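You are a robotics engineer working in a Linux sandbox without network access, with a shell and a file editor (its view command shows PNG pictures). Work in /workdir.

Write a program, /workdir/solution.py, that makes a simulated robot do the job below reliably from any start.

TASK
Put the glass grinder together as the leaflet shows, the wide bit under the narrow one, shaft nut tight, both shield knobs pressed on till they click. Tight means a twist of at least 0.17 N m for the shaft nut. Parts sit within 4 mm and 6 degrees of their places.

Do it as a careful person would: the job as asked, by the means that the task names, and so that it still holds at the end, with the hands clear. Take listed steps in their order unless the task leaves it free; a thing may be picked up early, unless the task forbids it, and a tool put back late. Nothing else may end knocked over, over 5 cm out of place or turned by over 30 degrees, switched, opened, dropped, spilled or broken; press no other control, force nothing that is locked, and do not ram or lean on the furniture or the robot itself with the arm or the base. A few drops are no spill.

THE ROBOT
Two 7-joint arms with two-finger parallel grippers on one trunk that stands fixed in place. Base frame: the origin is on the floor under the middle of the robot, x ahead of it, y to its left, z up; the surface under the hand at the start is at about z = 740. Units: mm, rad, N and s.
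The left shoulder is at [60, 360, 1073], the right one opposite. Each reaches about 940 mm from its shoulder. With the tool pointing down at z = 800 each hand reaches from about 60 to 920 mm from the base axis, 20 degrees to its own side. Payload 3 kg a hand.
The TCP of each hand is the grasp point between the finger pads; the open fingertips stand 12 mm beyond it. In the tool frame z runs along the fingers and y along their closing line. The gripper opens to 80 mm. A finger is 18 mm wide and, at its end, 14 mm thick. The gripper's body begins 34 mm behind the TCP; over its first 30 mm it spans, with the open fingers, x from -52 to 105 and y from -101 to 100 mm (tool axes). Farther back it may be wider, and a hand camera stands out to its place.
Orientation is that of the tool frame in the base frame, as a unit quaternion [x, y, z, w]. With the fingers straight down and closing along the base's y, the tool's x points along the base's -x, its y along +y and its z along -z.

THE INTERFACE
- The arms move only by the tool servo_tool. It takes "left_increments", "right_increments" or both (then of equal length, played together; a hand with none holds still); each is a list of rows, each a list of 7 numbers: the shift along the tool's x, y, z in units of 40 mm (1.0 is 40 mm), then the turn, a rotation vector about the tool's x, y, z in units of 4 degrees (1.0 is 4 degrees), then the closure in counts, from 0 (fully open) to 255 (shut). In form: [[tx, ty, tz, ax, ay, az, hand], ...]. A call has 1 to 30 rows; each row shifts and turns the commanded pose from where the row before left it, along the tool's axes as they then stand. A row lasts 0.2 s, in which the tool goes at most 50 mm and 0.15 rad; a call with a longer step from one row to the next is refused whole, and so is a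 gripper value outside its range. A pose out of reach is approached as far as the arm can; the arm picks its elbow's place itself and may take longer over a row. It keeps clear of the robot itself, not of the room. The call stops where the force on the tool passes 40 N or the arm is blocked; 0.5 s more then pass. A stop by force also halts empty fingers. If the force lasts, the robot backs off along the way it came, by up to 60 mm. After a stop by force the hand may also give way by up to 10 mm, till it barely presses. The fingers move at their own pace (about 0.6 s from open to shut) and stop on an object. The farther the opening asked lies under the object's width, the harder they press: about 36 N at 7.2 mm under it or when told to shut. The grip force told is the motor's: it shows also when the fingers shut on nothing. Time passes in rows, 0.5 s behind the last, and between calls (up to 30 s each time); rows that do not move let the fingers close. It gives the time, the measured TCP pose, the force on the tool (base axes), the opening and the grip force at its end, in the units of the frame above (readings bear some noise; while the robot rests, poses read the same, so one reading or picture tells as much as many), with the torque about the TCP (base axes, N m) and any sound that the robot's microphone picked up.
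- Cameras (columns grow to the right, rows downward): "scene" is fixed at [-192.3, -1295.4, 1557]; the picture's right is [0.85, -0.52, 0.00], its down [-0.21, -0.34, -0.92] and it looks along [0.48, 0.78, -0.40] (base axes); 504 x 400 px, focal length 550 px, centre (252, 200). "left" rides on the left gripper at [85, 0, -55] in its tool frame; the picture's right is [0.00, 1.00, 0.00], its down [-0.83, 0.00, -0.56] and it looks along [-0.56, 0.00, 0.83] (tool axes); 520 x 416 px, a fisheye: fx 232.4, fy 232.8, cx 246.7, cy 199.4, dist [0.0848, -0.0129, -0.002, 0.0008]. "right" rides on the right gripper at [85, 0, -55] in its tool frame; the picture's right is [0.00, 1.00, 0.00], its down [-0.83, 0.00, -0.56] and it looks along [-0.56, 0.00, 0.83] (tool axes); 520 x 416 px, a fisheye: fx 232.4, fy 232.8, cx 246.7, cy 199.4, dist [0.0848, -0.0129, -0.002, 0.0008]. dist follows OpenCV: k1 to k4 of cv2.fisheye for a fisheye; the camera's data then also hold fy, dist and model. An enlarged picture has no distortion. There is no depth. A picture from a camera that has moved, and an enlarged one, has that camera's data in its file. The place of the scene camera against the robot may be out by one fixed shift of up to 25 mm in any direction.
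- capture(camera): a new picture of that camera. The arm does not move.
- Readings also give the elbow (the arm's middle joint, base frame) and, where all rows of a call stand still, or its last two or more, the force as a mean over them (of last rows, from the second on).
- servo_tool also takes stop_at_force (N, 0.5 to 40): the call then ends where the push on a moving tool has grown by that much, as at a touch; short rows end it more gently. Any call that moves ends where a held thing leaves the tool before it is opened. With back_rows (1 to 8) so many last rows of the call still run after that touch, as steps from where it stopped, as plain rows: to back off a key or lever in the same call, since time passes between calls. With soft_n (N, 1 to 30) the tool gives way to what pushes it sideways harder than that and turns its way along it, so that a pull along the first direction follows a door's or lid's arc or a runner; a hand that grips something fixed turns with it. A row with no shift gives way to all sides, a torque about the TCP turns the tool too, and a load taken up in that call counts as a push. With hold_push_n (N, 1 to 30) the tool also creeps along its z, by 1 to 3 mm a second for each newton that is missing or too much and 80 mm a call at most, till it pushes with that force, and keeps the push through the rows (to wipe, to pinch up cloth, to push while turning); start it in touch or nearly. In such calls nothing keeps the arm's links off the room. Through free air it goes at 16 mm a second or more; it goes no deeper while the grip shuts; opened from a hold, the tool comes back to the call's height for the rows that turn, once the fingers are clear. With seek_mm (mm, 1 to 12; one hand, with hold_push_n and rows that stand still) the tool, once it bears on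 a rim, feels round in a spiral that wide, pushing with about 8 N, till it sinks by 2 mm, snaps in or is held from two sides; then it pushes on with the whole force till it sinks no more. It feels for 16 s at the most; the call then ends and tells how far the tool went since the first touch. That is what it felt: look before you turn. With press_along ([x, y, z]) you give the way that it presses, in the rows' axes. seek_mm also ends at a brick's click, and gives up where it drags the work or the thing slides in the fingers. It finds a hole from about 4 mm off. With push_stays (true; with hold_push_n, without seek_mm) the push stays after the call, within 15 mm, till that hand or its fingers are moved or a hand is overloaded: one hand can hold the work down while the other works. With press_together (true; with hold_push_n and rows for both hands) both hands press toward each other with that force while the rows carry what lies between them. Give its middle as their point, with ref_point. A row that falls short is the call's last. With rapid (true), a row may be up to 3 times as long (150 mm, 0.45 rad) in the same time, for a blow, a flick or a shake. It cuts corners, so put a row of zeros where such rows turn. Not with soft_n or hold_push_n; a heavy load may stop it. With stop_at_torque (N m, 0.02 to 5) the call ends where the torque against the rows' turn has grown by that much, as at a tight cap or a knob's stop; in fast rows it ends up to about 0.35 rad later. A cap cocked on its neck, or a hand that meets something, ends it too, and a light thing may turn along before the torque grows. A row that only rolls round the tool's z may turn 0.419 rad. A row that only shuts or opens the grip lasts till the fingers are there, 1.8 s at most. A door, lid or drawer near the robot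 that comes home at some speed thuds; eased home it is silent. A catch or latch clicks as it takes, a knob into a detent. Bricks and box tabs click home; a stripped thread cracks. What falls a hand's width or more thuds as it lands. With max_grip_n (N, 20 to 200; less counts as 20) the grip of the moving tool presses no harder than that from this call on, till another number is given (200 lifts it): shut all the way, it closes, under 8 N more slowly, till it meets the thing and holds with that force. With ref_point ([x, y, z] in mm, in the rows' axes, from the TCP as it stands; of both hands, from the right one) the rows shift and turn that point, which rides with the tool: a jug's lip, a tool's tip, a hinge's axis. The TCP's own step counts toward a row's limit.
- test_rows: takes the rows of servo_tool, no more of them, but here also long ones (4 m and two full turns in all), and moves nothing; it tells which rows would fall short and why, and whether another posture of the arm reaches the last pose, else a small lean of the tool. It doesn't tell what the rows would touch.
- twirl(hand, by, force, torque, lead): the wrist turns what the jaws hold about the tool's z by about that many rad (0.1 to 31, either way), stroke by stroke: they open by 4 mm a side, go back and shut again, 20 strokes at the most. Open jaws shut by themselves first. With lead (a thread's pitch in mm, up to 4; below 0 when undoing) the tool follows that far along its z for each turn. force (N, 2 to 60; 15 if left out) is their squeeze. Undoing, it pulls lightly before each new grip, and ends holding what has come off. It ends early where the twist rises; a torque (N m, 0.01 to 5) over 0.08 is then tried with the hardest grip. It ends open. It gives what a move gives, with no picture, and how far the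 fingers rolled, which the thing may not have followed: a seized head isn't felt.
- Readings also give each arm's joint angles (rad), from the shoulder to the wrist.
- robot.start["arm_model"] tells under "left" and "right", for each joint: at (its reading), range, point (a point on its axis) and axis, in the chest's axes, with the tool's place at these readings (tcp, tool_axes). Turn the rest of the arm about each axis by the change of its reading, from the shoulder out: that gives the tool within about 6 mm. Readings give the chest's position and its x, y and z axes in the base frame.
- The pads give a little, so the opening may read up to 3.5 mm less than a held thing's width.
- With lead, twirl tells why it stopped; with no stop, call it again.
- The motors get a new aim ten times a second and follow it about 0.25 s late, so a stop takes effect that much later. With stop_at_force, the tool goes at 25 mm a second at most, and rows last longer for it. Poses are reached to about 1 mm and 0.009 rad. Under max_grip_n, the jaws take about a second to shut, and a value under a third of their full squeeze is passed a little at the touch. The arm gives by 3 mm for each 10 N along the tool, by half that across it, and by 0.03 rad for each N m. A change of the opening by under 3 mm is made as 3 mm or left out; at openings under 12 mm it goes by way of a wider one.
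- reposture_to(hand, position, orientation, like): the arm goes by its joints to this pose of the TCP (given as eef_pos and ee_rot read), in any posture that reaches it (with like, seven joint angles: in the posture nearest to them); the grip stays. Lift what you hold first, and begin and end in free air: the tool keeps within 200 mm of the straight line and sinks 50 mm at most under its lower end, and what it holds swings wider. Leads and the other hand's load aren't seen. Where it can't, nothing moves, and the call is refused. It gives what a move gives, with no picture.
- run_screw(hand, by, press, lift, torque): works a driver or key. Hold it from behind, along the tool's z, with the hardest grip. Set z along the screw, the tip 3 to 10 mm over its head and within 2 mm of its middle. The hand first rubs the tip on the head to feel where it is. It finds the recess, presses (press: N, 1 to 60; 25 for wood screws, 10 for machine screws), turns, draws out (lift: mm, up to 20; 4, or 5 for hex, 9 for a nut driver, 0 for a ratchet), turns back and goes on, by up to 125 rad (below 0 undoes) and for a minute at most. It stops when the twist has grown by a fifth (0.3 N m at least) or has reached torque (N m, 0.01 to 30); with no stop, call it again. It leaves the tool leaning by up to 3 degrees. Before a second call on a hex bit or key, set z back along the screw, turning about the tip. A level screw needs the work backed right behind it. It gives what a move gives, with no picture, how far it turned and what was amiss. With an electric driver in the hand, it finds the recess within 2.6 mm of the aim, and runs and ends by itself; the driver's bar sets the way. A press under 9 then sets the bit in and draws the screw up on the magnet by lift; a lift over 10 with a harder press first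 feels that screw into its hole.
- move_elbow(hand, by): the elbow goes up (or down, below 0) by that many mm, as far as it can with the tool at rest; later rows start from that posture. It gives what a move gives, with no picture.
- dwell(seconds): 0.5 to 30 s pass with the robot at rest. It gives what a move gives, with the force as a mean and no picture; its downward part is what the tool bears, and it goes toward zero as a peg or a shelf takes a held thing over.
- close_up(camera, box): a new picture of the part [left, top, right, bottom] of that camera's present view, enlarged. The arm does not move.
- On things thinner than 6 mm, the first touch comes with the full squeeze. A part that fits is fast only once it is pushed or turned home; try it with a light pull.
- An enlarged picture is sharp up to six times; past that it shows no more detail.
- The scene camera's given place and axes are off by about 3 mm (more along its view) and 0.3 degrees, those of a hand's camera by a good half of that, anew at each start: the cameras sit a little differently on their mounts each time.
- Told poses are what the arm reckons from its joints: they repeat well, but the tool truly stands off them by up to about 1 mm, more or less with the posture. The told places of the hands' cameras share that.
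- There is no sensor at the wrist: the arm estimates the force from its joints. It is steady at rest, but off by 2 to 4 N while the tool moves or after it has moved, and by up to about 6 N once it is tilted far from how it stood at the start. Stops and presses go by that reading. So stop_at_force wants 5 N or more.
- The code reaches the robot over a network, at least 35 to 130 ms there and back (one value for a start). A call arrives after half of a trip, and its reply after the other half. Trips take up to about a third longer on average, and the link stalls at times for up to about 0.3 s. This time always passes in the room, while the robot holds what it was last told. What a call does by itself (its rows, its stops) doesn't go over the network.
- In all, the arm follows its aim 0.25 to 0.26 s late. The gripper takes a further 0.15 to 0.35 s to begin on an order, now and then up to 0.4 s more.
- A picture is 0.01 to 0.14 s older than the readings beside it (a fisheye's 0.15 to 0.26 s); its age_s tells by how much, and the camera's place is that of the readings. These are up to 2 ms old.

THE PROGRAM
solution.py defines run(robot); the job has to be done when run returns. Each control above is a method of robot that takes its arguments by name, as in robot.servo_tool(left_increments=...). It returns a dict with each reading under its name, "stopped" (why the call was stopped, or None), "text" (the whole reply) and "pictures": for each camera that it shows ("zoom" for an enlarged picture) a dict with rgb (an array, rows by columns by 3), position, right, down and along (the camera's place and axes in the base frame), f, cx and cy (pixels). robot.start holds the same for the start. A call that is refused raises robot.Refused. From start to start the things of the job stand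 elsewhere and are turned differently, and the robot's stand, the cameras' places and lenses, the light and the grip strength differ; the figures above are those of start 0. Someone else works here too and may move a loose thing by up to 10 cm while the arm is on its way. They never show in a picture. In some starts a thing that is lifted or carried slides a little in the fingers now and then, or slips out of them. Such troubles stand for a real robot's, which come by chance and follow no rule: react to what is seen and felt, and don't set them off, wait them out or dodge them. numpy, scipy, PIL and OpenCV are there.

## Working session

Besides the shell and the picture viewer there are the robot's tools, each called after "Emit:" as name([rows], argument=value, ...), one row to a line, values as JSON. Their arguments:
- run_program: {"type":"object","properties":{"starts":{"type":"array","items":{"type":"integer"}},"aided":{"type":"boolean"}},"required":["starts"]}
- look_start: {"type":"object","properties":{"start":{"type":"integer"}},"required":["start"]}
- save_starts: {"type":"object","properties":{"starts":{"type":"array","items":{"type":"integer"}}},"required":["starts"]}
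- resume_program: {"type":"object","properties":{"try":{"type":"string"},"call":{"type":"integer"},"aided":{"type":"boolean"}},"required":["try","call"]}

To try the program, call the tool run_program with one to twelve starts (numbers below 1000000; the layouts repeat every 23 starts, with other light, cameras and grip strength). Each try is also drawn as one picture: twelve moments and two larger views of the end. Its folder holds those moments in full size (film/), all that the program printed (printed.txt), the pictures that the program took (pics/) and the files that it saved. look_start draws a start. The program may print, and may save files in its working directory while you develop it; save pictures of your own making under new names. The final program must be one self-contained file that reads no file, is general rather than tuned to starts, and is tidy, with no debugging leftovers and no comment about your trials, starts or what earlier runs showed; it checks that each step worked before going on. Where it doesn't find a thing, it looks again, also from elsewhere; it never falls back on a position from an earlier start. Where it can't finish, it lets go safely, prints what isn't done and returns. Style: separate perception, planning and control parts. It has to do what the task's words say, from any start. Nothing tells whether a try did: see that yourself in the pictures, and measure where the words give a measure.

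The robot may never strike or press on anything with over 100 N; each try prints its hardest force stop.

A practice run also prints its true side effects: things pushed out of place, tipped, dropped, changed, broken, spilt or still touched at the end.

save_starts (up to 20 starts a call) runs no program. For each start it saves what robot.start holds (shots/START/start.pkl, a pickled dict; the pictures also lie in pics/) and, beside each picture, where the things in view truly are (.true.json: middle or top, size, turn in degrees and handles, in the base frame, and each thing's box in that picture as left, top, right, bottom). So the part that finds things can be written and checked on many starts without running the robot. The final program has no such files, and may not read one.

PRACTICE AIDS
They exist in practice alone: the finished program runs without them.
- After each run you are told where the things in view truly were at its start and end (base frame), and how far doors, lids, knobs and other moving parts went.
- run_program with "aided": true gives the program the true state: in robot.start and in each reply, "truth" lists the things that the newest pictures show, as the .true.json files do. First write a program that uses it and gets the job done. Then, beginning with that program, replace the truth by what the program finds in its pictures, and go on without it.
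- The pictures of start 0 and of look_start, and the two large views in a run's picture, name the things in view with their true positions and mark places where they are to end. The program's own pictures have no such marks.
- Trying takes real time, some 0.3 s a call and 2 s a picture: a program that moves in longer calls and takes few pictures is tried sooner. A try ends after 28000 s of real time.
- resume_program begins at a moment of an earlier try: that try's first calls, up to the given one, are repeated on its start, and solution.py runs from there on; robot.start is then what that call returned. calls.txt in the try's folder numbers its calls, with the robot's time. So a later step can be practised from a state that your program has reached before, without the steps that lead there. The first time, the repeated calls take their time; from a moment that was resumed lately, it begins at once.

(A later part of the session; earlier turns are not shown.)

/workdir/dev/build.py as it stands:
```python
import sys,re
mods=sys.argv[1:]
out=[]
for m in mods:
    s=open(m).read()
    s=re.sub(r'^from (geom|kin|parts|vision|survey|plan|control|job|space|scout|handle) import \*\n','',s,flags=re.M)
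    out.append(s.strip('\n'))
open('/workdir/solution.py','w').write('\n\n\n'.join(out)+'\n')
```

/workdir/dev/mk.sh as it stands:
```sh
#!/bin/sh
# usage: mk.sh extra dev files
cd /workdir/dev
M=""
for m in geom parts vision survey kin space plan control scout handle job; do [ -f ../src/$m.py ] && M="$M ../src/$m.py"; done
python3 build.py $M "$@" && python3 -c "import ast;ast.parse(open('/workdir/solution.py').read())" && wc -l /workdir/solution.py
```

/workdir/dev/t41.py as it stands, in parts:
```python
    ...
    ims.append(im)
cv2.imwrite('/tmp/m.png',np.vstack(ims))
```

```bash
cd /workdir; cat src/handle.py; cat src/control.py
```

```text
from scout import *

# ======================================================================
# CONTROL: picking up, setting down and handing over
# ======================================================================

TOUCH = 7.0
DRAGGING = 10.0
SLIDING = {HOUSING: 38.0, BOARD: 28.0, RACK: 28.0}
STAND_OFF = 50.0
GIVE = 0.3


class Handler(Scout):
    """Takes parts up and passes them on, and checks each move by sight and by feel.

    shunned holds the grasps that have been tried lately; others are preferred to them.
    """

    def __init__(self, robot):
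        super().__init__(robot)
        self.shunned = []

    def fetch(self, thing, stance):
        """Picks a thing up and lifts it clear."""
        self.take_hold(thing, stance)
        self.lift(stance.arm)

    def take_hold(self, thing, stance):
        arm, grasp, kind = stance.arm, stance.grasp, thing.kind
        own, out = inverse(thing.pose) @ stance.tool, way_out(stance.tool)
        self.shunned.append(stance.tool)
        self.go(arm, withdrawn(arm, stance.tool, out * STAND_OFF))
        arm.set_opening(stance.opening)
        self.confirm(thing, arm.views(carry(thing.pose, kind.shape.corners)))
        tool = thing.pose @ own
        arm.slide(moved(tool, out * 25))
        if arm.feel(tool, TOUCH, 4.0):
            raise Mishap(f"the fingers met something on their way to the {kind.name}")
        arm.aim(tool)
        hold = inverse(grasp.pose)
        if grasp.is_by_tips:
            arm.feel(moved(tool, -Z * 5.5), TOUCH, 1.0)
            hold = inverse(arm.pose) @ thing.pose
        arm.grip(thing, grasp, hold)

    def confirm(self, thing, views):
        """Fits a standing thing's pose anew; it counts as lost if it is not there any more."""
        pose, score = find_near(thing.kind, thing.pose, views, self.scene.bodies(thing), patch(3, 1.2, X, Y))
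        pose = rolled_right(thing.kind, pose, views, self.scene.bodies(thing))
        if score < DOUBTFUL or thing.kind.gap(pose, thing.pose)[0] > 4:
            self.forget(thing, may_stand=True)
            raise Mishap(f"the {thing.kind.name} is not where it was")
        thing.pose = pose

    def lift(self, arm):
        """Draws the load out of whatever it stands in."""
        space, (shape, pose) = Space(self.obstacles()), arm.load.body
        rise = next((rise for rise in (22, 35, 50, 65) if space.room(shape, moved(pose, Z * rise), 2.0) > 0), 80)
        if arm.feel(withdrawn(arm, arm.pose, Z * rise), 15.0, 5.0):
            raise Mishap(f"the {arm.load.kind.name} is caught")
        arm.slide(withdrawn(arm, arm.pose, Z * 25))
        self.check_hold(arm)

    def check_hold(self, arm, views=None):
        """Measures how the load sits in the fingers, and whether it is there at all; tells whether it has slid."""
        arm.check_grip()
        thing, kind = arm.load, arm.load.kind
        views = views or arm.views(carry(thing.pose, kind.shape.corners))
        blockers = [*self.scene.bodies(thing), (hand_shape(round(arm.opening)), arm.pose)]
        thing.pose = find_held(kind, arm.hold, arm.pose, min(1.0, (arm.opening + GIVE) / arm.grasp.width), views, blockers)
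        distance, angle = kind.gap(arm.pose @ arm.hold, thing.pose)
        arm.hold = inverse(arm.pose) @ thing.pose
        return distance > 3 or angle > 4

    def side_views(self, arm, points):
        """Pictures of some points by the faces of a hand's load, taken by the other hand if it can get there."""
        other, thing, views = self.other(arm), arm.load, []
        holder = arm_bodies(arm, arm.pose, arm.joints, arm.opening)
        _, tool = find_viewpoint([other], thing.centre, thing.kind.shape.radius, Space([*self.obstacles(), *holder, thing.body]),
                                 holder, edge_on(arm.pose, thing.centre))
        if tool is not None:
            with contextlib.suppress(Mishap):
                self.travel(other, tool)
                views = other.views(points)
            self.park(other)
        return views

    def lower(self, arm, pose):
        """Lets the load down to a pose; tells how far above it the load met something."""
        tool = arm.bearing(pose)
        if arm.pose[2, 3] > tool[2, 3] + 14 and arm.feel(moved(tool, Z * 10), TOUCH, 4.0):
            return arm.pose[2, 3] - tool[2, 3]
        arm.feel(moved(tool, -Z * 1.5), TOUCH, 1.5)
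        return arm.pose[2, 3] - tool[2, 3]

    def let_go(self, arm):
        """Opens the fingers and draws them clear."""
        arm.release()
        out = way_out(arm.pose)
        arm.slide(withdrawn(arm, arm.pose, out * STAND_OFF), 10.0)

    def set_down(self, arm, stance):
        """Puts the load on the table, and looks how it has come to rest; returns it."""
        thing, pose = arm.load, stance.part
        self.go(arm, arm.bearing(moved(pose, Z * 35)))
        self.check_hold(arm)
        arm.aim(arm.bearing(moved(pose, Z * 8)))
        self.lower(arm, pose)
        self.let_go(arm)
        return self.find_again(thing)

    def slide(self, group, way):
        """Takes a group of things by one of them, slides it along the table, and measures it anew."""
        handle, stance = plan_slide(self.arms, group, way, self.obstacles(*group), self.shunned) or (None, None)
        if stance is None:
            raise Mishap(f"no hand can slide the {group[0].kind.name}")
        arm, poses, self.kept = stance.arm, [thing.pose for thing in group], group
        try:
            self.take_hold(handle, stance)
            arm.load, start = None, arm.pose
            arm.feel(moved(start, way), SLIDING[group[0].kind], 5.0)
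            poses = [moved(pose, (arm.pose - start)[:3, 3] * (1, 1, 0)) for pose in poses]
            self.let_go(arm)
        finally:
            arm.load, self.kept = None, []
            for thing, pose in zip(group, poses):
                thing.pose = pose
            (self.measure_loads if group[0].kind in LOADS else self.measure_housing)(group)

    def drag(self, thing, start, end):
        """Draws a flat thing along the table under the fingertips, and looks where it has got to."""
        arm = start.arm
        self.go(arm, withdrawn(arm, start.tool, Z * STAND_OFF))
        arm.set_opening(start.grasp.opening)
        self.confirm(thing, arm.views(carry(thing.pose, thing.kind.shape.corners)))
        arm.slide(moved(start.tool, Z * 10))
        arm.feel(moved(start.tool, -Z * (HOVER + 5)), TOUCH, 2.0)
        touch, way = arm.pose, end.tool[:3, 3] - start.tool[:3, 3]
        arm.press(DRAGGING, [touch] * 4 + straight(touch, moved(touch, way), 6.0))
        thing.pose = moved(thing.pose, (arm.pose[:3, 3] - touch[:3, 3]) * (1, 1, 0))
        arm.servo(straight(arm.pose, moved(arm.pose, Z * STAND_OFF), 8.0))
        self.find_again(thing)

    def hand_over(self, give, take):
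        """Passes the load of one hand to the other."""
        giver, taker, thing, own = give.arm, take.arm, give.arm.load, take.grasp.pose
        corners = thing.kind.shape.corners
        self.go(giver, give.tool)
        self.check_hold(giver)
        self.travel(taker, thing.pose @ own @ shift(0, 0, -65))
        try:
            taker.set_opening(take.grasp.opening + 6)
            blockers = [*self.scene.bodies(thing), (hand_shape(round(giver.opening)), giver.pose)]
            sliding = 0.02 if thing.kind.is_slim else 1.0
            trust = belief((1.5 * sliding, 1.5, 1.5 * sliding), (0.7, 0.7 * sliding, 0.7), taker.pose[:3, :3])
            pose, _ = refit(thing.kind, thing.pose, taker.views(carry(thing.pose, corners)), blockers, trust)
            taker.slide(pose @ own @ shift(0, 0, -30))
            if taker.feel(pose @ own, TOUCH, 4.0):
                raise Mishap(f"the hands met over the {thing.kind.name}")
            taker.aim(pose @ own)
            taker.grip(thing, take.grasp, inverse(own))
            giver.release()
        finally:
            empty = giver if taker.load else taker
            empty.slide(empty.pose @ shift(0, 0, -65), 10.0)
        self.check_hold(taker)
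from plan import *

# ======================================================================
# CONTROL: one arm
# ======================================================================

WIDEST = 80.1
MOST_ROWS = 30
SQUASH = 8.0


class Mishap(Exception):
    """Something did not go as planned; the step is to be tried anew."""


class Link:
    """The robot's interface, its newest readings, and how many clicks it has heard."""

    def __init__(self, robot):
        self.robot, self.readings = robot, dict(robot.start)
        self.is_settled, self.clicks = True, 0

    def call(self, name, **arguments):
        try:
            reply = getattr(self.robot, name)(**arguments)
        except self.robot.Refused as refusal:
            raise Mishap(f"{name} was refused: {refusal}")
        self.readings.update(reply)
        self.is_settled = name in ("dwell", "close_up")
        self.clicks += bool(re.search("heard:.*(click|snap)", reply["text"]))
        return reply

    def settle(self):
        if not self.is_settled:
            self.call("dwell", seconds=0.5)


def eased(start, leg):
    """The same way from a start pose, begun and ended gently."""
    poses, rows = [start, *leg], np.arange(len(leg) + 2)
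    speeds = np.minimum(np.minimum(rows + 1, len(rows) - rows), 3)
    marks = np.cumsum(speeds) / speeds.sum() * len(leg) - 1e-9
    return [between(poses[int(mark)], poses[int(mark) + 1], mark % 1) for mark in marks]


class Arm:
    """An arm with its hand and its camera.

    load is the thing it holds, hold that thing's pose in the tool's frame; on_loss is told when the load is gone.
    """

    def __init__(self, link, name, side, on_loss):
        self.link, self.name, self.side, self.on_loss = link, name, side, on_loss
        self.kinematics = Kinematics(link.readings, name)
        self.camera = Camera(link.readings["pictures"][name])
        self.closure = 0.0
        self.load = self.hold = self.grasp = None

    def reading(self, name):
        return np.array(self.link.readings[f"{self.name}_{name}"], float)

    @property
    def pose(self):
        return frame(Rotation.from_quat(self.reading("ee_rot")).as_matrix(), self.reading("eef_pos"))

    @property
    def joints(self):
        return self.reading("joint angles")

    @property
    def opening(self):
        return float(self.reading("grip_width"))

    def bearing(self, pose):
        """The hand's pose that gives its load a pose."""
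        return pose @ inverse(self.hold)

    def act(self, name, **arguments):
        reply = self.link.call(name, **arguments)
        if self.load:
            self.load.pose = self.pose @ self.hold
            if "left the tool" in str(reply["stopped"]):
                self.link.settle()
                self.check_grip()
                raise Mishap(f"the {self.load.kind.name} has slipped")
        return reply

    def servo(self, poses, **options):
        """One row to each pose."""
        rows, last = [], self.pose
        for pose in poses:
            step, last = inverse(last) @ pose, pose
            rows.append([*map(float, step[:3, 3] / 40), *map(float, np.degrees(rotvec(step[:3, :3])) / 4), self.closure])
        return self.act("servo_tool", **{f"{self.name}_increments": rows}, **options)

    def reposture(self, pose, joints):
        """Goes by the joints to a pose, in a posture like the given one."""
        self.act("reposture_to", hand=self.name, position=pose[:3, 3].tolist(), like=joints.tolist(),
                 orientation=Rotation.from_matrix(pose[:3, :3]).as_quat().tolist())

    def unwind(self):
        """Brings an elbow that has strayed back over the shoulder; the hand stays where it is."""
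        (upright,), (spare,) = self.kinematics.solve([self.pose])
        strayed, pose = self.joints, self.pose
        count = math.floor(abs(strayed[2]) / 0.3) if spare > 0.1 and abs(upright[6] - strayed[6]) < 1.9 else 0
        for joints in np.linspace(strayed, upright, count + 1)[1:]:
            with contextlib.suppress(Mishap):
                self.reposture(pose, joints)

    def swing(self, postures):
        """Goes through some postures."""
        for joints in postures:
            self.reposture(self.kinematics.forward(joints[None])[0][0], joints)

    def follow(self, legs):
        """Goes along legs of poses through free air."""
        calls, last = [[]], self.pose
        for leg in legs:
            if not leg or len(leg) == 1 and max(gap(last, leg[0])) < 0.05:
                continue
            for part in np.array_split(leg, math.ceil(len(leg) / (MOST_ROWS - 2))):
                poses, last = eased(last, part), part[-1]
                calls += [[]] if len(calls[-1]) + len(poses) > MOST_ROWS else []
                calls[-1] += poses
        for poses in filter(None, calls):
            stopped = self.servo(poses)["stopped"]
            if not stopped and 6 < gap(self.pose, poses[-1])[0] < 30:
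                stopped = self.servo(straight(self.pose, poses[-1], 10.0))["stopped"]
            distance, angle = gap(self.pose, poses[-1])
            if stopped or distance > 12 or angle > 5:
                raise Mishap(f"the {self.name} arm did not get through: {stopped or 'out of reach'}")

    def slide(self, target, step=20.0):
        self.follow([straight(self.pose, target, step)])

    def aim(self, target):
        """Goes to a pose close by, and works off what the joints' friction leaves."""
        self.slide(target, 8.0)
        for _ in range(3):
            self.link.settle()
            distance, angle = gap(self.pose, target)
            if distance < 0.45 and angle < 0.35:
                break
            self.servo([between(self.pose, target, 0.6)])

    def feel(self, target, force, step):
        """Goes straight to a target in rows of step mm unless something resists; tells whether it did."""
        poses = straight(self.pose, target, step, 2.0)
        for first in range(0, len(poses), MOST_ROWS):
            if self.servo(poses[first:first + MOST_ROWS], stop_at_force=force)["stopped"]:
                return True
        return False

    def press(self, force, poses, **options):
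        """Pushes straight down with a force while it goes through some poses."""
        self.servo(poses, hold_push_n=force, press_along=(-self.pose[2, :3]).tolist(), **options)

    def set_opening(self, opening):
        self.closure = float(np.clip(255 * (1 - opening / WIDEST), 0, 255))
        if self.servo([self.pose])["stopped"]:
            self.servo([self.pose])

    def grip(self, thing, grasp, hold):
        """Shuts the fingers on a thing, which then has the given pose in the tool's frame."""
        self.set_opening(max(grasp.width - thing.kind.squeeze, 0))
        self.load, self.grasp, self.hold = thing, grasp, hold
        self.check_grip(SQUASH if thing.kind.is_soft else SQUASH / 2)

    def check_grip(self, squash=SQUASH):
        """Makes sure by feel that the load is in the fingers; a slack grip on a soft one is tightened first."""
        thing = self.load
        if thing.kind.is_soft and self.reading("finger_force") < 1.0 and self.opening > self.grasp.width - SQUASH + 3.5:
            self.set_opening(self.opening - 3.2)
        if self.reading("finger_force") < 1.0 or not -squash < self.opening - self.grasp.width < 2.0 or self.opening < 0.4:
            self.release()
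            self.on_loss(thing)
            raise Mishap(f"the {thing.kind.name} is not in the fingers")

    def release(self):
        self.load = None
        self.set_opening(self.grasp.opening)

    def picture(self, box):
        self.link.settle()
        picture = self.link.call("close_up", camera=self.name, box=box)["pictures"]["zoom"]
        return View(picture, self.reading("eef_pos"), self.opening, self.camera)

    def calibrate(self):
        """Finds the camera's true place on the tool from pictures of the pads."""
        shifts = []
        for opening in (70, 50, 30):
            self.set_opening(opening)
            shifts.append(camera_shift(self.views(carry(self.pose, pads_shapes(opening)[0].corners))[0]))
        self.camera.mount = moved(self.camera.mount, np.median(shifts, axis=0))
        self.set_opening(60)

    def views(self, points):
        """Enlarged pictures that show some points."""
        self.link.settle()
        return [self.picture(box) for box in self.camera.boxes(self.pose, points)]
```

```bash
cd /workdir/dev; ./mk.sh; python3 und.py; grep -n "truth\|open(\|pickle\|import " ../solution.py | head -30; cp ../solution.py /workdir/dev/clean_049.py; head -40 ../solution.py
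```

```text
3215 /workdir/solution.py
unused globals []
unused methods []
unknown self attrs []
1:import contextlib
2:import functools
3:import itertools
4:import math
5:import re
6:from dataclasses import dataclass, field, replace
8:import cv2
9:import numpy as np
10:from scipy.spatial import ConvexHull
11:from scipy.spatial.transform import Rotation
import contextlib
import functools
import itertools
import math
import re
from dataclasses import dataclass, field, replace

import cv2
import numpy as np
from scipy.spatial import ConvexHull
from scipy.spatial.transform import Rotation

# ======================================================================
# GEOMETRY: poses are 4 x 4 matrices in mm; angles are in degrees
# ======================================================================

cv2.setNumThreads(1)
X, Y, Z = np.eye(3)
SAME = np.eye(4)
SIDES = (-1, 1)


def shift(x=0.0, y=0.0, z=0.0):
    pose = SAME.copy()
    pose[:3, 3] = x, y, z
    return pose


def turn(axis, degrees):
    pose = SAME.copy()
    pose[:3, :3] = cv2.Rodrigues(np.asarray(axis, float) * math.radians(degrees))[0]
    return pose


def frame(rotation, origin):
    pose = SAME.copy()
    pose[:3, :3], pose[:3, 3] = rotation, origin
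    return pose
```

Emit:
run_program(starts=[100,101,102,103,104,105,106,107], aided=false)

```text
start 100: the program ran to its end; ended at 2151 s after 1324 calls; force stops 0; side effects: none; picture: runs/049_start100/film.png
truly, at the start (base frame, mm): grinder housing middle [655.0, 130.0, 815.0], turned -90.0 degrees; water tray middle [577.0, 372.0, 755.0], turned -164.0 degrees; work grid middle [770.0, 437.0, 748.0], turned 7.0 degrees; work grid middle [927.0, 453.0, 748.0], turned -63.0 degrees; shaft seal middle [715.0, -7.0, 744.0], turned -55.0 degrees; wide grinding bit middle [785.0, 40.0, 752.0], turned 15.0 degrees; narrow grinding bit middle [489.0, -270.0, 750.0], turned 151.0 degrees; wick sponge middle [553.0, -5.0, 752.0], turned -175.0 degrees; filler block middle [549.0, -288.0, 748.0], turned 31.0 degrees; straight fence middle [614.0, -321.0, 752.0], turned 155.0 degrees; wide splash guard middle [824.0, -266.0, 794.0], turned -12.0 degrees; narrow splash guard middle [843.0, -178.0, 794.0], turned -12.0 degrees; shield post middle [675.0, -180.0, 818.0], turned -90.0 degrees; narrow splash guard middle [834.0, -222.0, 794.0], turned -12.0 degrees; shield post middle [675.0, -235.0, 818.0], turned -90.0 degrees; eye shield middle [639.0, 602.0, 750.0], turned -1.0 degrees
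truly, at the end (base frame, mm): grinder housing middle [654.0, 138.0, 815.0], turned -90.0 degrees; water tray middle [650.0, 138.0, 825.0], turned -90.0 degrees; work grid middle [650.0, 183.0, 842.0], turned 90.0 degrees; work grid middle [650.0, 93.0, 842.0], turned -90.0 degrees; shaft seal middle [649.0, 138.0, 830.0], turned 6.0 degrees; wide grinding bit middle [649.0, 138.0, 846.0], turned -55.0 degrees; narrow grinding bit middle [649.0, 138.0, 868.0], turned -169.0 degrees; wick sponge middle [672.0, 138.0, 835.0], turned -90.0 degrees; filler block middle [627.0, 138.0, 826.0], turned 90.0 degrees; straight fence middle [598.0, 138.0, 843.0], turned -90.0 degrees; wide splash guard middle [742.0, 138.0, 852.0], turned 90.0 degrees; narrow splash guard middle [700.0, 240.0, 852.0], turned 0.0 degrees; shield post middle [650.0, 245.0, 874.0], turned 62.0 degrees; narrow splash guard middle [698.0, 33.0, 852.0], turned 0.0 degrees; shield post middle [649.0, 31.0, 874.0], turned -75.0 degrees; eye shield middle [650.0, 137.0, 935.0], turned -90.0 degrees
The grinder is put together.

start 101: the program ran to its end; ended at 1664 s after 1052 calls; force stops 0; side effects: none; picture: runs/049_start101/film.png
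truly, at the start (base frame, mm): grinder housing middle [654.0, 296.0, 815.0], turned -90.0 degrees; water tray middle [544.0, 540.0, 755.0], turned -178.0 degrees; work grid middle [714.0, 560.0, 748.0], turned 14.0 degrees; work grid middle [892.0, 618.0, 748.0], turned -5.0 degrees; shaft seal middle [785.0, 249.0, 744.0], turned -106.0 degrees; wide grinding bit middle [533.0, -1.0, 766.0], turned -113.0 degrees; narrow grinding bit middle [796.0, 167.0, 750.0], turned -94.0 degrees; wick sponge middle [510.0, -141.0, 761.0], turned 31.0 degrees; filler block middle [518.0, 287.0, 752.0], turned 78.0 degrees; straight fence middle [498.0, 137.0, 760.0], turned -14.0 degrees; wide splash guard middle [848.0, -99.0, 794.0], turned 9.0 degrees; narrow splash guard middle [834.0, -10.0, 794.0], turned 9.0 degrees; shield post middle [636.0, 5.0, 818.0], turned -88.0 degrees; narrow splash guard middle [841.0, -55.0, 794.0], turned 9.0 degrees; shield post middle [638.0, -50.0, 818.0], turned -88.0 degrees; eye shield middle [673.0, 775.0, 750.0], turned 161.0 degrees
truly, at the end (base frame, mm): grinder housing middle [654.0, 296.0, 815.0], turned -90.0 degrees; water tray middle [649.0, 296.0, 825.0], turned 90.0 degrees; work grid middle [648.0, 342.0, 842.0], turned 90.0 degrees; work grid middle [649.0, 252.0, 842.0], turned -90.0 degrees; wide grinding bit middle [649.0, 296.0, 846.0], turned 55.0 degrees; narrow grinding bit middle [649.0, 296.0, 868.0], turned -100.0 degrees; wick sponge middle [671.0, 297.0, 835.0], turned 90.0 degrees; filler block middle [626.0, 296.0, 826.0], turned 90.0 degrees; straight fence middle [597.0, 297.0, 843.0], turned -90.0 degrees; wide splash guard middle [739.0, 296.0, 852.0], turned 90.0 degrees; narrow splash guard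 middle [698.0, 401.0, 852.0], turned -180.0 degrees; shield post middle [650.0, 189.0, 874.0], turned -72.0 degrees; narrow splash guard middle [700.0, 189.0, 852.0], turned 0.0 degrees; shield post middle [648.0, 403.0, 874.0], turned -43.0 degrees; eye shield middle [649.0, 295.0, 935.0], turned 90.0 degrees; shaft nut middle [649.0, 296.0, 884.0], turned -159.0 degrees
The grinder is put together.

start 102: the program ran to its end; ended at 1757 s after 1102 calls; force stops 0; side effects: none; picture: runs/049_start102/film.png
truly, at the start (base frame, mm): grinder housing middle [676.0, 89.0, 815.0], turned -176.0 degrees; water tray middle [539.0, 293.0, 755.0], turned -177.0 degrees; work grid middle [755.0, 390.0, 748.0], turned 10.0 degrees; work grid middle [940.0, 475.0, 748.0], turned -149.0 degrees; shaft seal middle [615.0, -133.0, 758.0], turned -162.0 degrees; wide grinding bit middle [561.0, -318.0, 752.0], turned 8.0 degrees; narrow grinding bit middle [463.0, -37.0, 750.0], turned -44.0 degrees; wick sponge middle [528.0, -49.0, 761.0], turned -171.0 degrees; filler block middle [473.0, 127.0, 752.0], turned -6.0 degrees; straight fence middle [476.0, -144.0, 752.0], turned 48.0 degrees; wide splash guard middle [853.0, -244.0, 794.0], turned 6.0 degrees; narrow splash guard middle [844.0, -154.0, 794.0], turned 6.0 degrees; shield post middle [686.0, -205.0, 818.0], turned -90.0 degrees; narrow splash guard middle [849.0, -199.0, 794.0], turned 6.0 degrees; shield post middle [686.0, -260.0, 818.0], turned -90.0 degrees; eye shield middle [556.0, 556.0, 750.0], turned 128.0 degrees
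truly, at the end (base frame, mm): grinder housing middle [676.0, 89.0, 815.0], turned -176.0 degrees; water tray middle [676.0, 94.0, 825.0], turned -176.0 degrees; work grid middle [721.0, 97.0, 842.0], turned 4.0 degrees; work grid middle [631.0, 90.0, 842.0], turned -176.0 degrees; shaft seal middle [676.0, 94.0, 830.0], turned -95.0 degrees; wide grinding bit middle [675.0, 94.0, 846.0], turned -154.0 degrees; narrow grinding bit middle [675.0, 94.0, 868.0], turned -18.0 degrees; wick sponge middle [677.0, 71.0, 835.0], turned -176.0 degrees; filler block middle [674.0, 116.0, 826.0], turned -175.0 degrees; straight fence middle [673.0, 147.0, 843.0], turned 4.0 degrees; wide splash guard middle [683.0, 2.0, 852.0], turned 4.0 degrees; narrow splash guard middle [782.0, 52.0, 852.0], turned 94.0 degrees; shield post middle [782.0, 102.0, 874.0], turned -27.0 degrees; narrow splash guard middle [572.0, 36.0, 852.0], turned -86.0 degrees; shield post middle [569.0, 86.0, 874.0], turned -29.0 degrees; eye shield middle [676.0, 94.0, 935.0], turned 4.0 degrees
water tray: the water tray is not in the fingers
The grinder is put together.

start 103: the program ran to its end; ended at 1928 s after 1159 calls; force stops 0; side effects: none; picture: runs/049_start103/film.png
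truly, at the start (base frame, mm): grinder housing middle [594.0, 211.0, 815.0], turned -10.0 degrees; water tray middle [562.0, 441.0, 755.0], turned -86.0 degrees; work grid middle [730.0, 465.0, 748.0], turned 5.0 degrees; work grid middle [922.0, 511.0, 748.0], turned -155.0 degrees; shaft seal middle [777.0, 99.0, 744.0], turned -1.0 degrees; wide grinding bit middle [734.0, -236.0, 752.0], turned 170.0 degrees; narrow grinding bit middle [693.0, -136.0, 750.0], turned -168.0 degrees; wick sponge middle [800.0, -20.0, 761.0], turned -3.0 degrees; filler block middle [818.0, -265.0, 752.0], turned -155.0 degrees; straight fence middle [451.0, -140.0, 746.0], turned -19.0 degrees; wide splash guard middle [851.0, -194.0, 794.0], turned 3.0 degrees; narrow splash guard middle [846.0, -104.0, 794.0], turned 3.0 degrees; shield post middle [654.0, -132.0, 818.0], turned -85.0 degrees; narrow splash guard middle [848.0, -149.0, 794.0], turned 3.0 degrees; shield post middle [659.0, -187.0, 818.0], turned -85.0 degrees; eye shield middle [658.0, 662.0, 750.0], turned -21.0 degrees
truly, at the end (base frame, mm): grinder housing middle [594.0, 211.0, 815.0], turned -10.0 degrees; water tray middle [592.0, 205.0, 825.0], turned -10.0 degrees; work grid middle [548.0, 213.0, 842.0], turned 169.0 degrees; work grid middle [637.0, 197.0, 842.0], turned -11.0 degrees; shaft seal middle [593.0, 206.0, 830.0], turned 12.0 degrees; wide grinding bit middle [593.0, 206.0, 846.0], turned 158.0 degrees; narrow grinding bit middle [593.0, 205.0, 868.0], turned 12.0 degrees; wick sponge middle [596.0, 227.0, 835.0], turned 169.0 degrees; straight fence middle [582.0, 154.0, 843.0], turned -11.0 degrees; wide splash guard middle [609.0, 293.0, 853.0], turned -10.0 degrees; narrow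 splash guard middle [707.0, 236.0, 852.0], turned 80.0 degrees; shield post middle [488.0, 225.0, 874.0], turned -53.0 degrees; narrow splash guard middle [499.0, 274.0, 852.0], turned 80.0 degrees; shield post middle [698.0, 186.0, 874.0], turned 37.0 degrees; eye shield middle [594.0, 205.0, 935.0], turned -10.0 degrees; shaft nut middle [593.0, 206.0, 884.0], turned -63.0 degrees
narrow guard: the narrow guard has slid in the fingers
The grinder is put together.

start 104: the program ran to its end; ended at 1703 s after 1077 calls; force stops 0; side effects: none; picture: runs/049_start104/film.png
truly, at the start (base frame, mm): grinder housing middle [680.0, 299.0, 815.0], turned -3.0 degrees; water tray middle [520.0, 545.0, 755.0], turned 14.0 degrees; work grid middle [708.0, 499.0, 748.0], turned -13.0 degrees; work grid middle [901.0, 581.0, 748.0], turned -153.0 degrees; shaft seal middle [604.0, -12.0, 758.0], turned 84.0 degrees; wide grinding bit middle [728.0, 87.0, 752.0], turned -19.0 degrees; narrow grinding bit middle [522.0, 263.0, 750.0], turned -8.0 degrees; wick sponge middle [508.0, -92.0, 761.0], turned -127.0 degrees; filler block middle [653.0, -156.0, 752.0], turned 170.0 degrees; straight fence middle [878.0, -154.0, 752.0], turned 18.0 degrees; wide splash guard middle [822.0, -85.0, 794.0], turned 6.0 degrees; narrow splash guard middle [812.0, 5.0, 794.0], turned 6.0 degrees; shield post middle [675.0, -30.0, 818.0], turned -90.0 degrees; narrow splash guard middle [817.0, -40.0, 794.0], turned 6.0 degrees; shield post middle [675.0, -85.0, 818.0], turned -90.0 degrees; eye shield middle [597.0, 756.0, 750.0], turned 164.0 degrees
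truly, at the end (base frame, mm): grinder housing middle [680.0, 299.0, 815.0], turned -3.0 degrees; water tray middle [680.0, 294.0, 825.0], turned -3.0 degrees; work grid middle [635.0, 297.0, 842.0], turned 177.0 degrees; work grid middle [725.0, 291.0, 842.0], turned -3.0 degrees; shaft seal middle [680.0, 293.0, 830.0], turned 64.0 degrees; wide grinding bit middle [680.0, 293.0, 846.0], turned 48.0 degrees; narrow grinding bit middle [680.0, 293.0, 868.0], turned 29.0 degrees; wick sponge middle [681.0, 317.0, 835.0], turned -3.0 degrees; filler block middle [679.0, 271.0, 826.0], turned 177.0 degrees; straight fence middle [676.0, 242.0, 843.0], turned -4.0 degrees; wide splash guard middle [685.0, 386.0, 852.0], turned 177.0 degrees; narrow splash guard middle [575.0, 349.0, 852.0], turned 87.0 degrees; shield post middle [787.0, 288.0, 874.0], turned 30.0 degrees; narrow splash guard middle [788.0, 338.0, 853.0], turned 87.0 degrees; shield post middle [573.0, 299.0, 874.0], turned -92.0 degrees; eye shield middle [679.0, 294.0, 935.0], turned 178.0 degrees
shaft seal: the shaft seal does not go into its seat
shaft seal: the shaft seal has slid in the fingers
narrow bit: the narrow bit is not where it was
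The grinder is put together.

start 105: the program ran to its end; ended at 2036 s after 1237 calls; force stops 0; side effects: none; picture: runs/049_start105/film.png
truly, at the start (base frame, mm): grinder housing middle [655.0, 80.0, 815.0], turned -90.0 degrees; water tray middle [560.0, 326.0, 755.0], turned -153.0 degrees; work grid middle [768.0, 333.0, 748.0], turned 6.0 degrees; work grid middle [896.0, 396.0, 748.0], turned -2.0 degrees; shaft seal middle [452.0, -5.0, 744.0], turned 107.0 degrees; wide grinding bit middle [649.0, -324.0, 752.0], turned 153.0 degrees; narrow grinding bit middle [574.0, -362.0, 750.0], turned -96.0 degrees; wick sponge middle [796.0, 117.0, 761.0], turned 53.0 degrees; filler block middle [650.0, -63.0, 752.0], turned 86.0 degrees; straight fence middle [490.0, -296.0, 754.0], turned 179.0 degrees; wide splash guard middle [828.0, -315.0, 794.0], turned -19.0 degrees; narrow splash guard middle [857.0, -230.0, 794.0], turned -19.0 degrees; shield post middle [675.0, -230.0, 818.0], turned -90.0 degrees; narrow splash guard middle [842.0, -272.0, 794.0], turned -19.0 degrees; shield post middle [675.0, -285.0, 818.0], turned -90.0 degrees; eye shield middle [785.0, 581.0, 750.0], turned 23.0 degrees
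truly, at the end (base frame, mm): grinder housing middle [655.0, 80.0, 815.0], turned -90.0 degrees; water tray middle [650.0, 81.0, 825.0], turned -90.0 degrees; work grid middle [650.0, 126.0, 842.0], turned 90.0 degrees; work grid middle [650.0, 36.0, 842.0], turned -90.0 degrees; shaft seal middle [650.0, 80.0, 830.0], turned 81.0 degrees; wide grinding bit middle [650.0, 80.0, 846.0], turned 58.0 degrees; narrow grinding bit middle [650.0, 80.0, 868.0], turned 23.0 degrees; wick sponge middle [673.0, 81.0, 835.0], turned 90.0 degrees; filler block middle [627.0, 81.0, 826.0], turned 90.0 degrees; straight fence middle [599.0, 81.0, 843.0], turned -91.0 degrees; wide splash guard middle [737.0, 80.0, 852.0], turned 90.0 degrees; narrow splash guard middle [700.0, 183.0, 852.0], turned 0.0 degrees; shield post middle [650.0, -27.0, 874.0], turned -14.0 degrees; narrow splash guard middle [700.0, -24.0, 852.0], turned 0.0 degrees; shield post middle [650.0, 187.0, 874.0], turned -14.0 degrees; eye shield middle [650.0, 80.0, 935.0], turned -90.0 degrees
water tray: the water tray has slid in the fingers
shaft seal: the shaft seal is not in the fingers
shaft seal: the shaft seal is not in the fingers
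work grid: the work grid has slid in the fingers
work grid: the work grid has slid in the fingers
The grinder is put together.

start 106: the program ran to its end; ended at 1867 s after 1189 calls; force stops 0; side effects: none; picture: runs/049_start106/film.png
truly, at the start (base frame, mm): grinder housing middle [625.0, 191.0, 815.0], turned 91.0 degrees; water tray middle [565.0, 461.0, 755.0], turned -84.0 degrees; work grid middle [726.0, 422.0, 748.0], turned 5.0 degrees; work grid middle [822.0, 580.0, 748.0], turned -74.0 degrees; shaft seal middle [427.0, -55.0, 744.0], turned -139.0 degrees; wide grinding bit middle [841.0, -249.0, 752.0], turned -167.0 degrees; narrow grinding bit middle [509.0, -144.0, 750.0], turned 135.0 degrees; wick sponge middle [485.0, 10.0, 761.0], turned 99.0 degrees; filler block middle [770.0, 210.0, 752.0], turned 20.0 degrees; straight fence middle [745.0, 2.0, 746.0], turned -95.0 degrees; wide splash guard middle [821.0, -186.0, 794.0], turned -5.0 degrees; narrow splash guard middle [829.0, -97.0, 794.0], turned -5.0 degrees; shield post middle [689.0, -120.0, 818.0], turned -90.0 degrees; narrow splash guard middle [825.0, -141.0, 794.0], turned -5.0 degrees; shield post middle [689.0, -175.0, 818.0], turned -90.0 degrees; eye shield middle [564.0, 659.0, 750.0], turned -16.0 degrees
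truly, at the end (base frame, mm): grinder housing middle [625.0, 191.0, 815.0], turned 91.0 degrees; water tray middle [630.0, 191.0, 825.0], turned -90.0 degrees; work grid middle [630.0, 145.0, 842.0], turned -90.0 degrees; work grid middle [630.0, 236.0, 842.0], turned 90.0 degrees; shaft seal middle [630.0, 191.0, 830.0], turned -173.0 degrees; wide grinding bit middle [630.0, 191.0, 846.0], turned 112.0 degrees; narrow grinding bit middle [629.0, 191.0, 868.0], turned -174.0 degrees; wick sponge middle [608.0, 191.0, 835.0], turned 91.0 degrees; straight fence middle [682.0, 190.0, 843.0], turned 90.0 degrees; wide splash guard middle [542.0, 191.0, 852.0], turned 91.0 degrees; narrow splash guard middle [579.0, 293.0, 852.0], turned 1.0 degrees; shield post middle [631.0, 84.0, 874.0], turned -29.0 degrees; narrow splash guard middle [581.0, 83.0, 852.0], turned 1.0 degrees; shield post middle [629.0, 298.0, 874.0], turned -57.0 degrees; eye shield middle [629.0, 191.0, 935.0], turned -89.0 degrees; shaft nut middle [630.0, 191.0, 884.0], turned -64.0 degrees
shaft nut: the shaft nut is not in the fingers
work grid: the work grid is not in the fingers
eye shield: the eye shield is not in the fingers
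The grinder is put together.

start 107: the program ran to its end; ended at 1968 s after 1212 calls; force stops 1, the hardest at 41 N; side effects: none; picture: runs/049_start107/film.png
truly, at the start (base frame, mm): grinder housing middle [677.0, 189.0, 815.0], turned -92.0 degrees; water tray middle [543.0, 444.0, 755.0], turned -118.0 degrees; work grid middle [759.0, 472.0, 748.0], turned -16.0 degrees; work grid middle [916.0, 541.0, 748.0], turned -88.0 degrees; shaft seal middle [457.0, 131.0, 744.0], turned 121.0 degrees; wide grinding bit middle [750.0, 21.0, 752.0], turned 158.0 degrees; narrow grinding bit middle [804.0, -50.0, 750.0], turned -77.0 degrees; wick sponge middle [622.0, 47.0, 762.0], turned 95.0 degrees; filler block middle [860.0, -239.0, 752.0], turned 180.0 degrees; straight fence middle [477.0, 27.0, 752.0], turned -61.0 degrees; wide splash guard middle [829.0, -186.0, 794.0], turned 2.0 degrees; narrow splash guard middle [826.0, -96.0, 794.0], turned 2.0 degrees; shield post middle [675.0, -130.0, 818.0], turned -90.0 degrees; narrow splash guard middle [827.0, -141.0, 794.0], turned 2.0 degrees; shield post middle [675.0, -185.0, 818.0], turned -90.0 degrees; eye shield middle [602.0, 657.0, 750.0], turned 11.0 degrees
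truly, at the end (base frame, mm): grinder housing middle [677.0, 189.0, 815.0], turned -92.0 degrees; water tray middle [673.0, 189.0, 825.0], turned 88.0 degrees; work grid middle [675.0, 234.0, 842.0], turned 88.0 degrees; work grid middle [671.0, 144.0, 842.0], turned -92.0 degrees; shaft seal middle [672.0, 189.0, 830.0], turned -148.0 degrees; wide grinding bit middle [673.0, 189.0, 846.0], turned 74.0 degrees; narrow grinding bit middle [672.0, 189.0, 868.0], turned -47.0 degrees; wick sponge middle [696.0, 188.0, 835.0], turned 88.0 degrees; filler block middle [650.0, 190.0, 826.0], turned 87.0 degrees; straight fence middle [621.0, 190.0, 843.0], turned -93.0 degrees; wide splash guard middle [760.0, 186.0, 852.0], turned 88.0 degrees; narrow splash guard middle [726.0, 292.0, 852.0], turned -2.0 degrees; shield post middle [676.0, 296.0, 874.0], turned 61.0 degrees; narrow splash guard middle [718.0, 80.0, 852.0], turned -2.0 degrees; shield post middle [668.0, 82.0, 874.0], turned -75.0 degrees; eye shield middle [673.0, 188.0, 935.0], turned -92.0 degrees
filler block: the filler block has slid in the fingers
filler block: the filler block has slid in the fingers
The grinder is put together.
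```

```bash
cd /workdir
ls runs/049_start100; ls runs/049_start100/film; for s in 100 101 102 103 104 105 106 107; do d=runs/049_start$s; echo "$s snaps $(grep -c -i 'snap' $d/calls.txt) thud $(grep -c -i thud $d/calls.txt) twirl $(grep -c twirl $d/calls.txt)"; done; tail -5 runs/049_start100/calls.txt | cut -c1-250; grep twirl runs/049_start100/calls.txt | cut -c1-300
```

```text
calls.txt
film
film.png
pics
printed.txt
solution.py
00_0s.png
01_54s.png
02_110s.png
03_184s.png
04_291s.png
05_486s.png
06_744s.png
07_919s.png
08_1132s.png
09_1477s.png
10_1818s.png
11_2151s.png
100 snaps 0 thud 0 twirl 3
101 snaps 0 thud 0 twirl 3
102 snaps 0 thud 0 twirl 3
103 snaps 0 thud 0 twirl 3
104 snaps 0 thud 0 twirl 3
105 snaps 0 thud 0 twirl 3
106 snaps 0 thud 0 twirl 3
107 snaps 0 thud 0 twirl 3
1320 2141.2 s close_up
1321 2145.4 s servo_tool
1322 2146.5 s dwell
1323 2146.5 s close_up
1324 2150.7 s servo_tool
802 1315.6 s twirl
803 1376.8 s twirl
804 1402.2 s twirl
```

View /workdir/runs/049_start100/film.png

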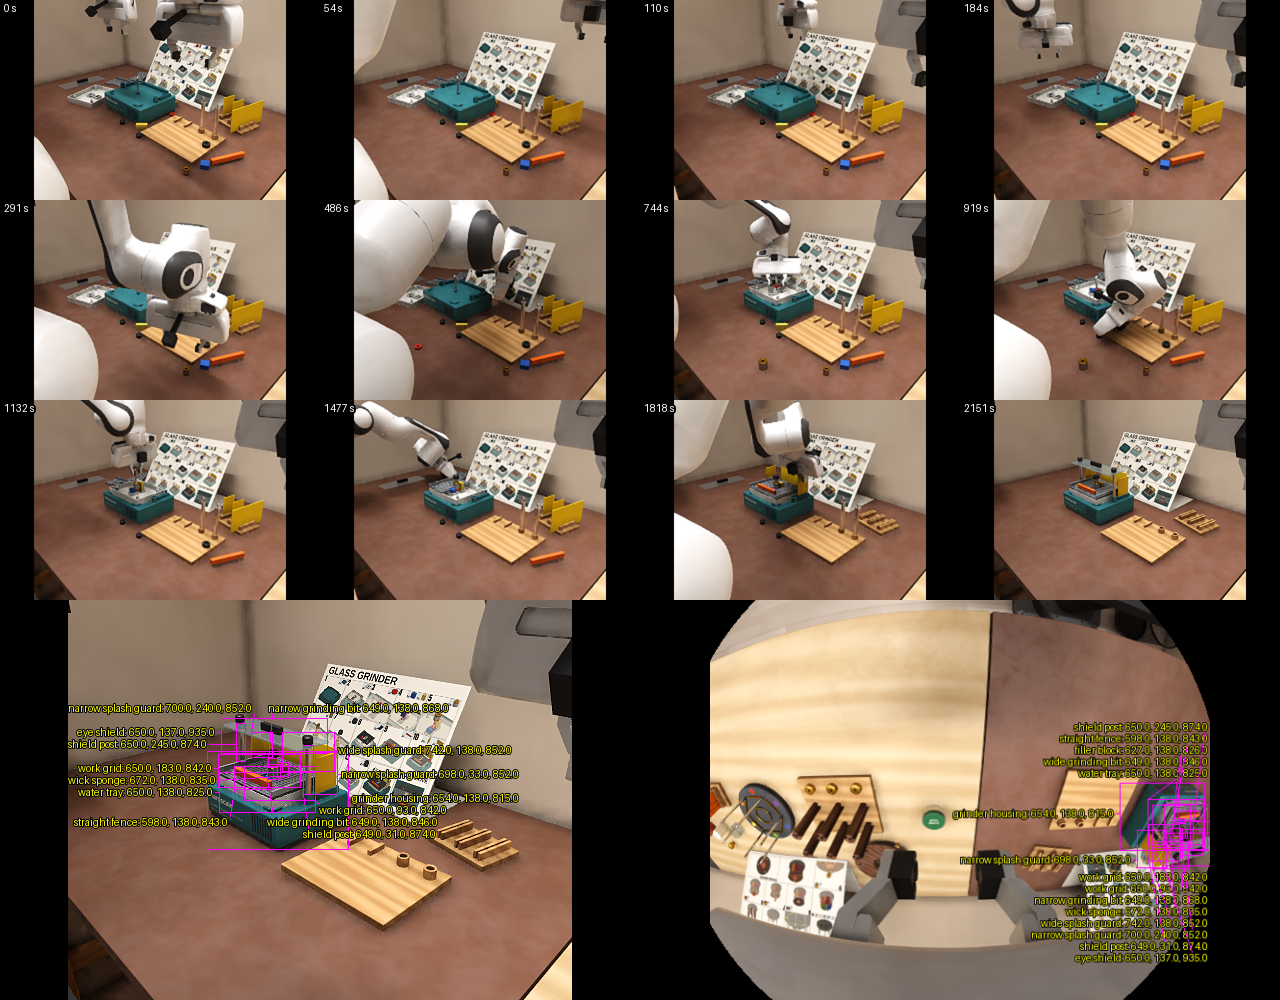

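```bash
cd /workdir/dev; cat > ends.py <<'EOF'
import sys, glob, cv2, numpy as np
# ends.py RUN : last film frame of each start, and the last enlarged hand picture
run = sys.argv[1]
tiles = []
for d in sorted(glob.glob(f'/workdir/runs/{run}_start*')):
    im = cv2.imread(sorted(glob.glob(d + '/film/*.png'))[-1])
    hsv = cv2.cvtColor(im, cv2.COLOR_BGR2HSV)
    m = ((hsv[..., 0] > 80) & (hsv[..., 0] < 100) & (hsv[..., 1] > 110) & (hsv[..., 2] > 30)).astype(np.uint8)
    n, lab, st, cen = cv2.connectedComponentsWithStats(m)
    k = 1 + np.argmax(st[1:, 4]); cx, cy = cen[k]
    x0 = int(np.clip(cx - 95, 0, im.shape[1] - 190)); y0 = int(np.clip(cy - 120, 0, im.shape[0] - 180))
    t = cv2.resize(im[y0:y0 + 180, x0:x0 + 190], (380, 360), interpolation=cv2.INTER_CUBIC)
    cv2.putText(t, d.split('start')[-1], (5, 20), 0, 0.7, (0, 255, 255), 2)
    tiles.append(t)
while len(tiles) % 4: tiles.append(np.zeros_like(tiles[0]))
cv2.imwrite('/tmp/m.png', np.vstack([np.hstack(tiles[i:i + 4]) for i in range(0, len(tiles), 4)]))
EOF
python3 ends.py 049; ls ../runs/049_start100/pics | tail -4
```

```text
996_zoom.json
996_zoom.png
997_zoom.json
997_zoom.png
```

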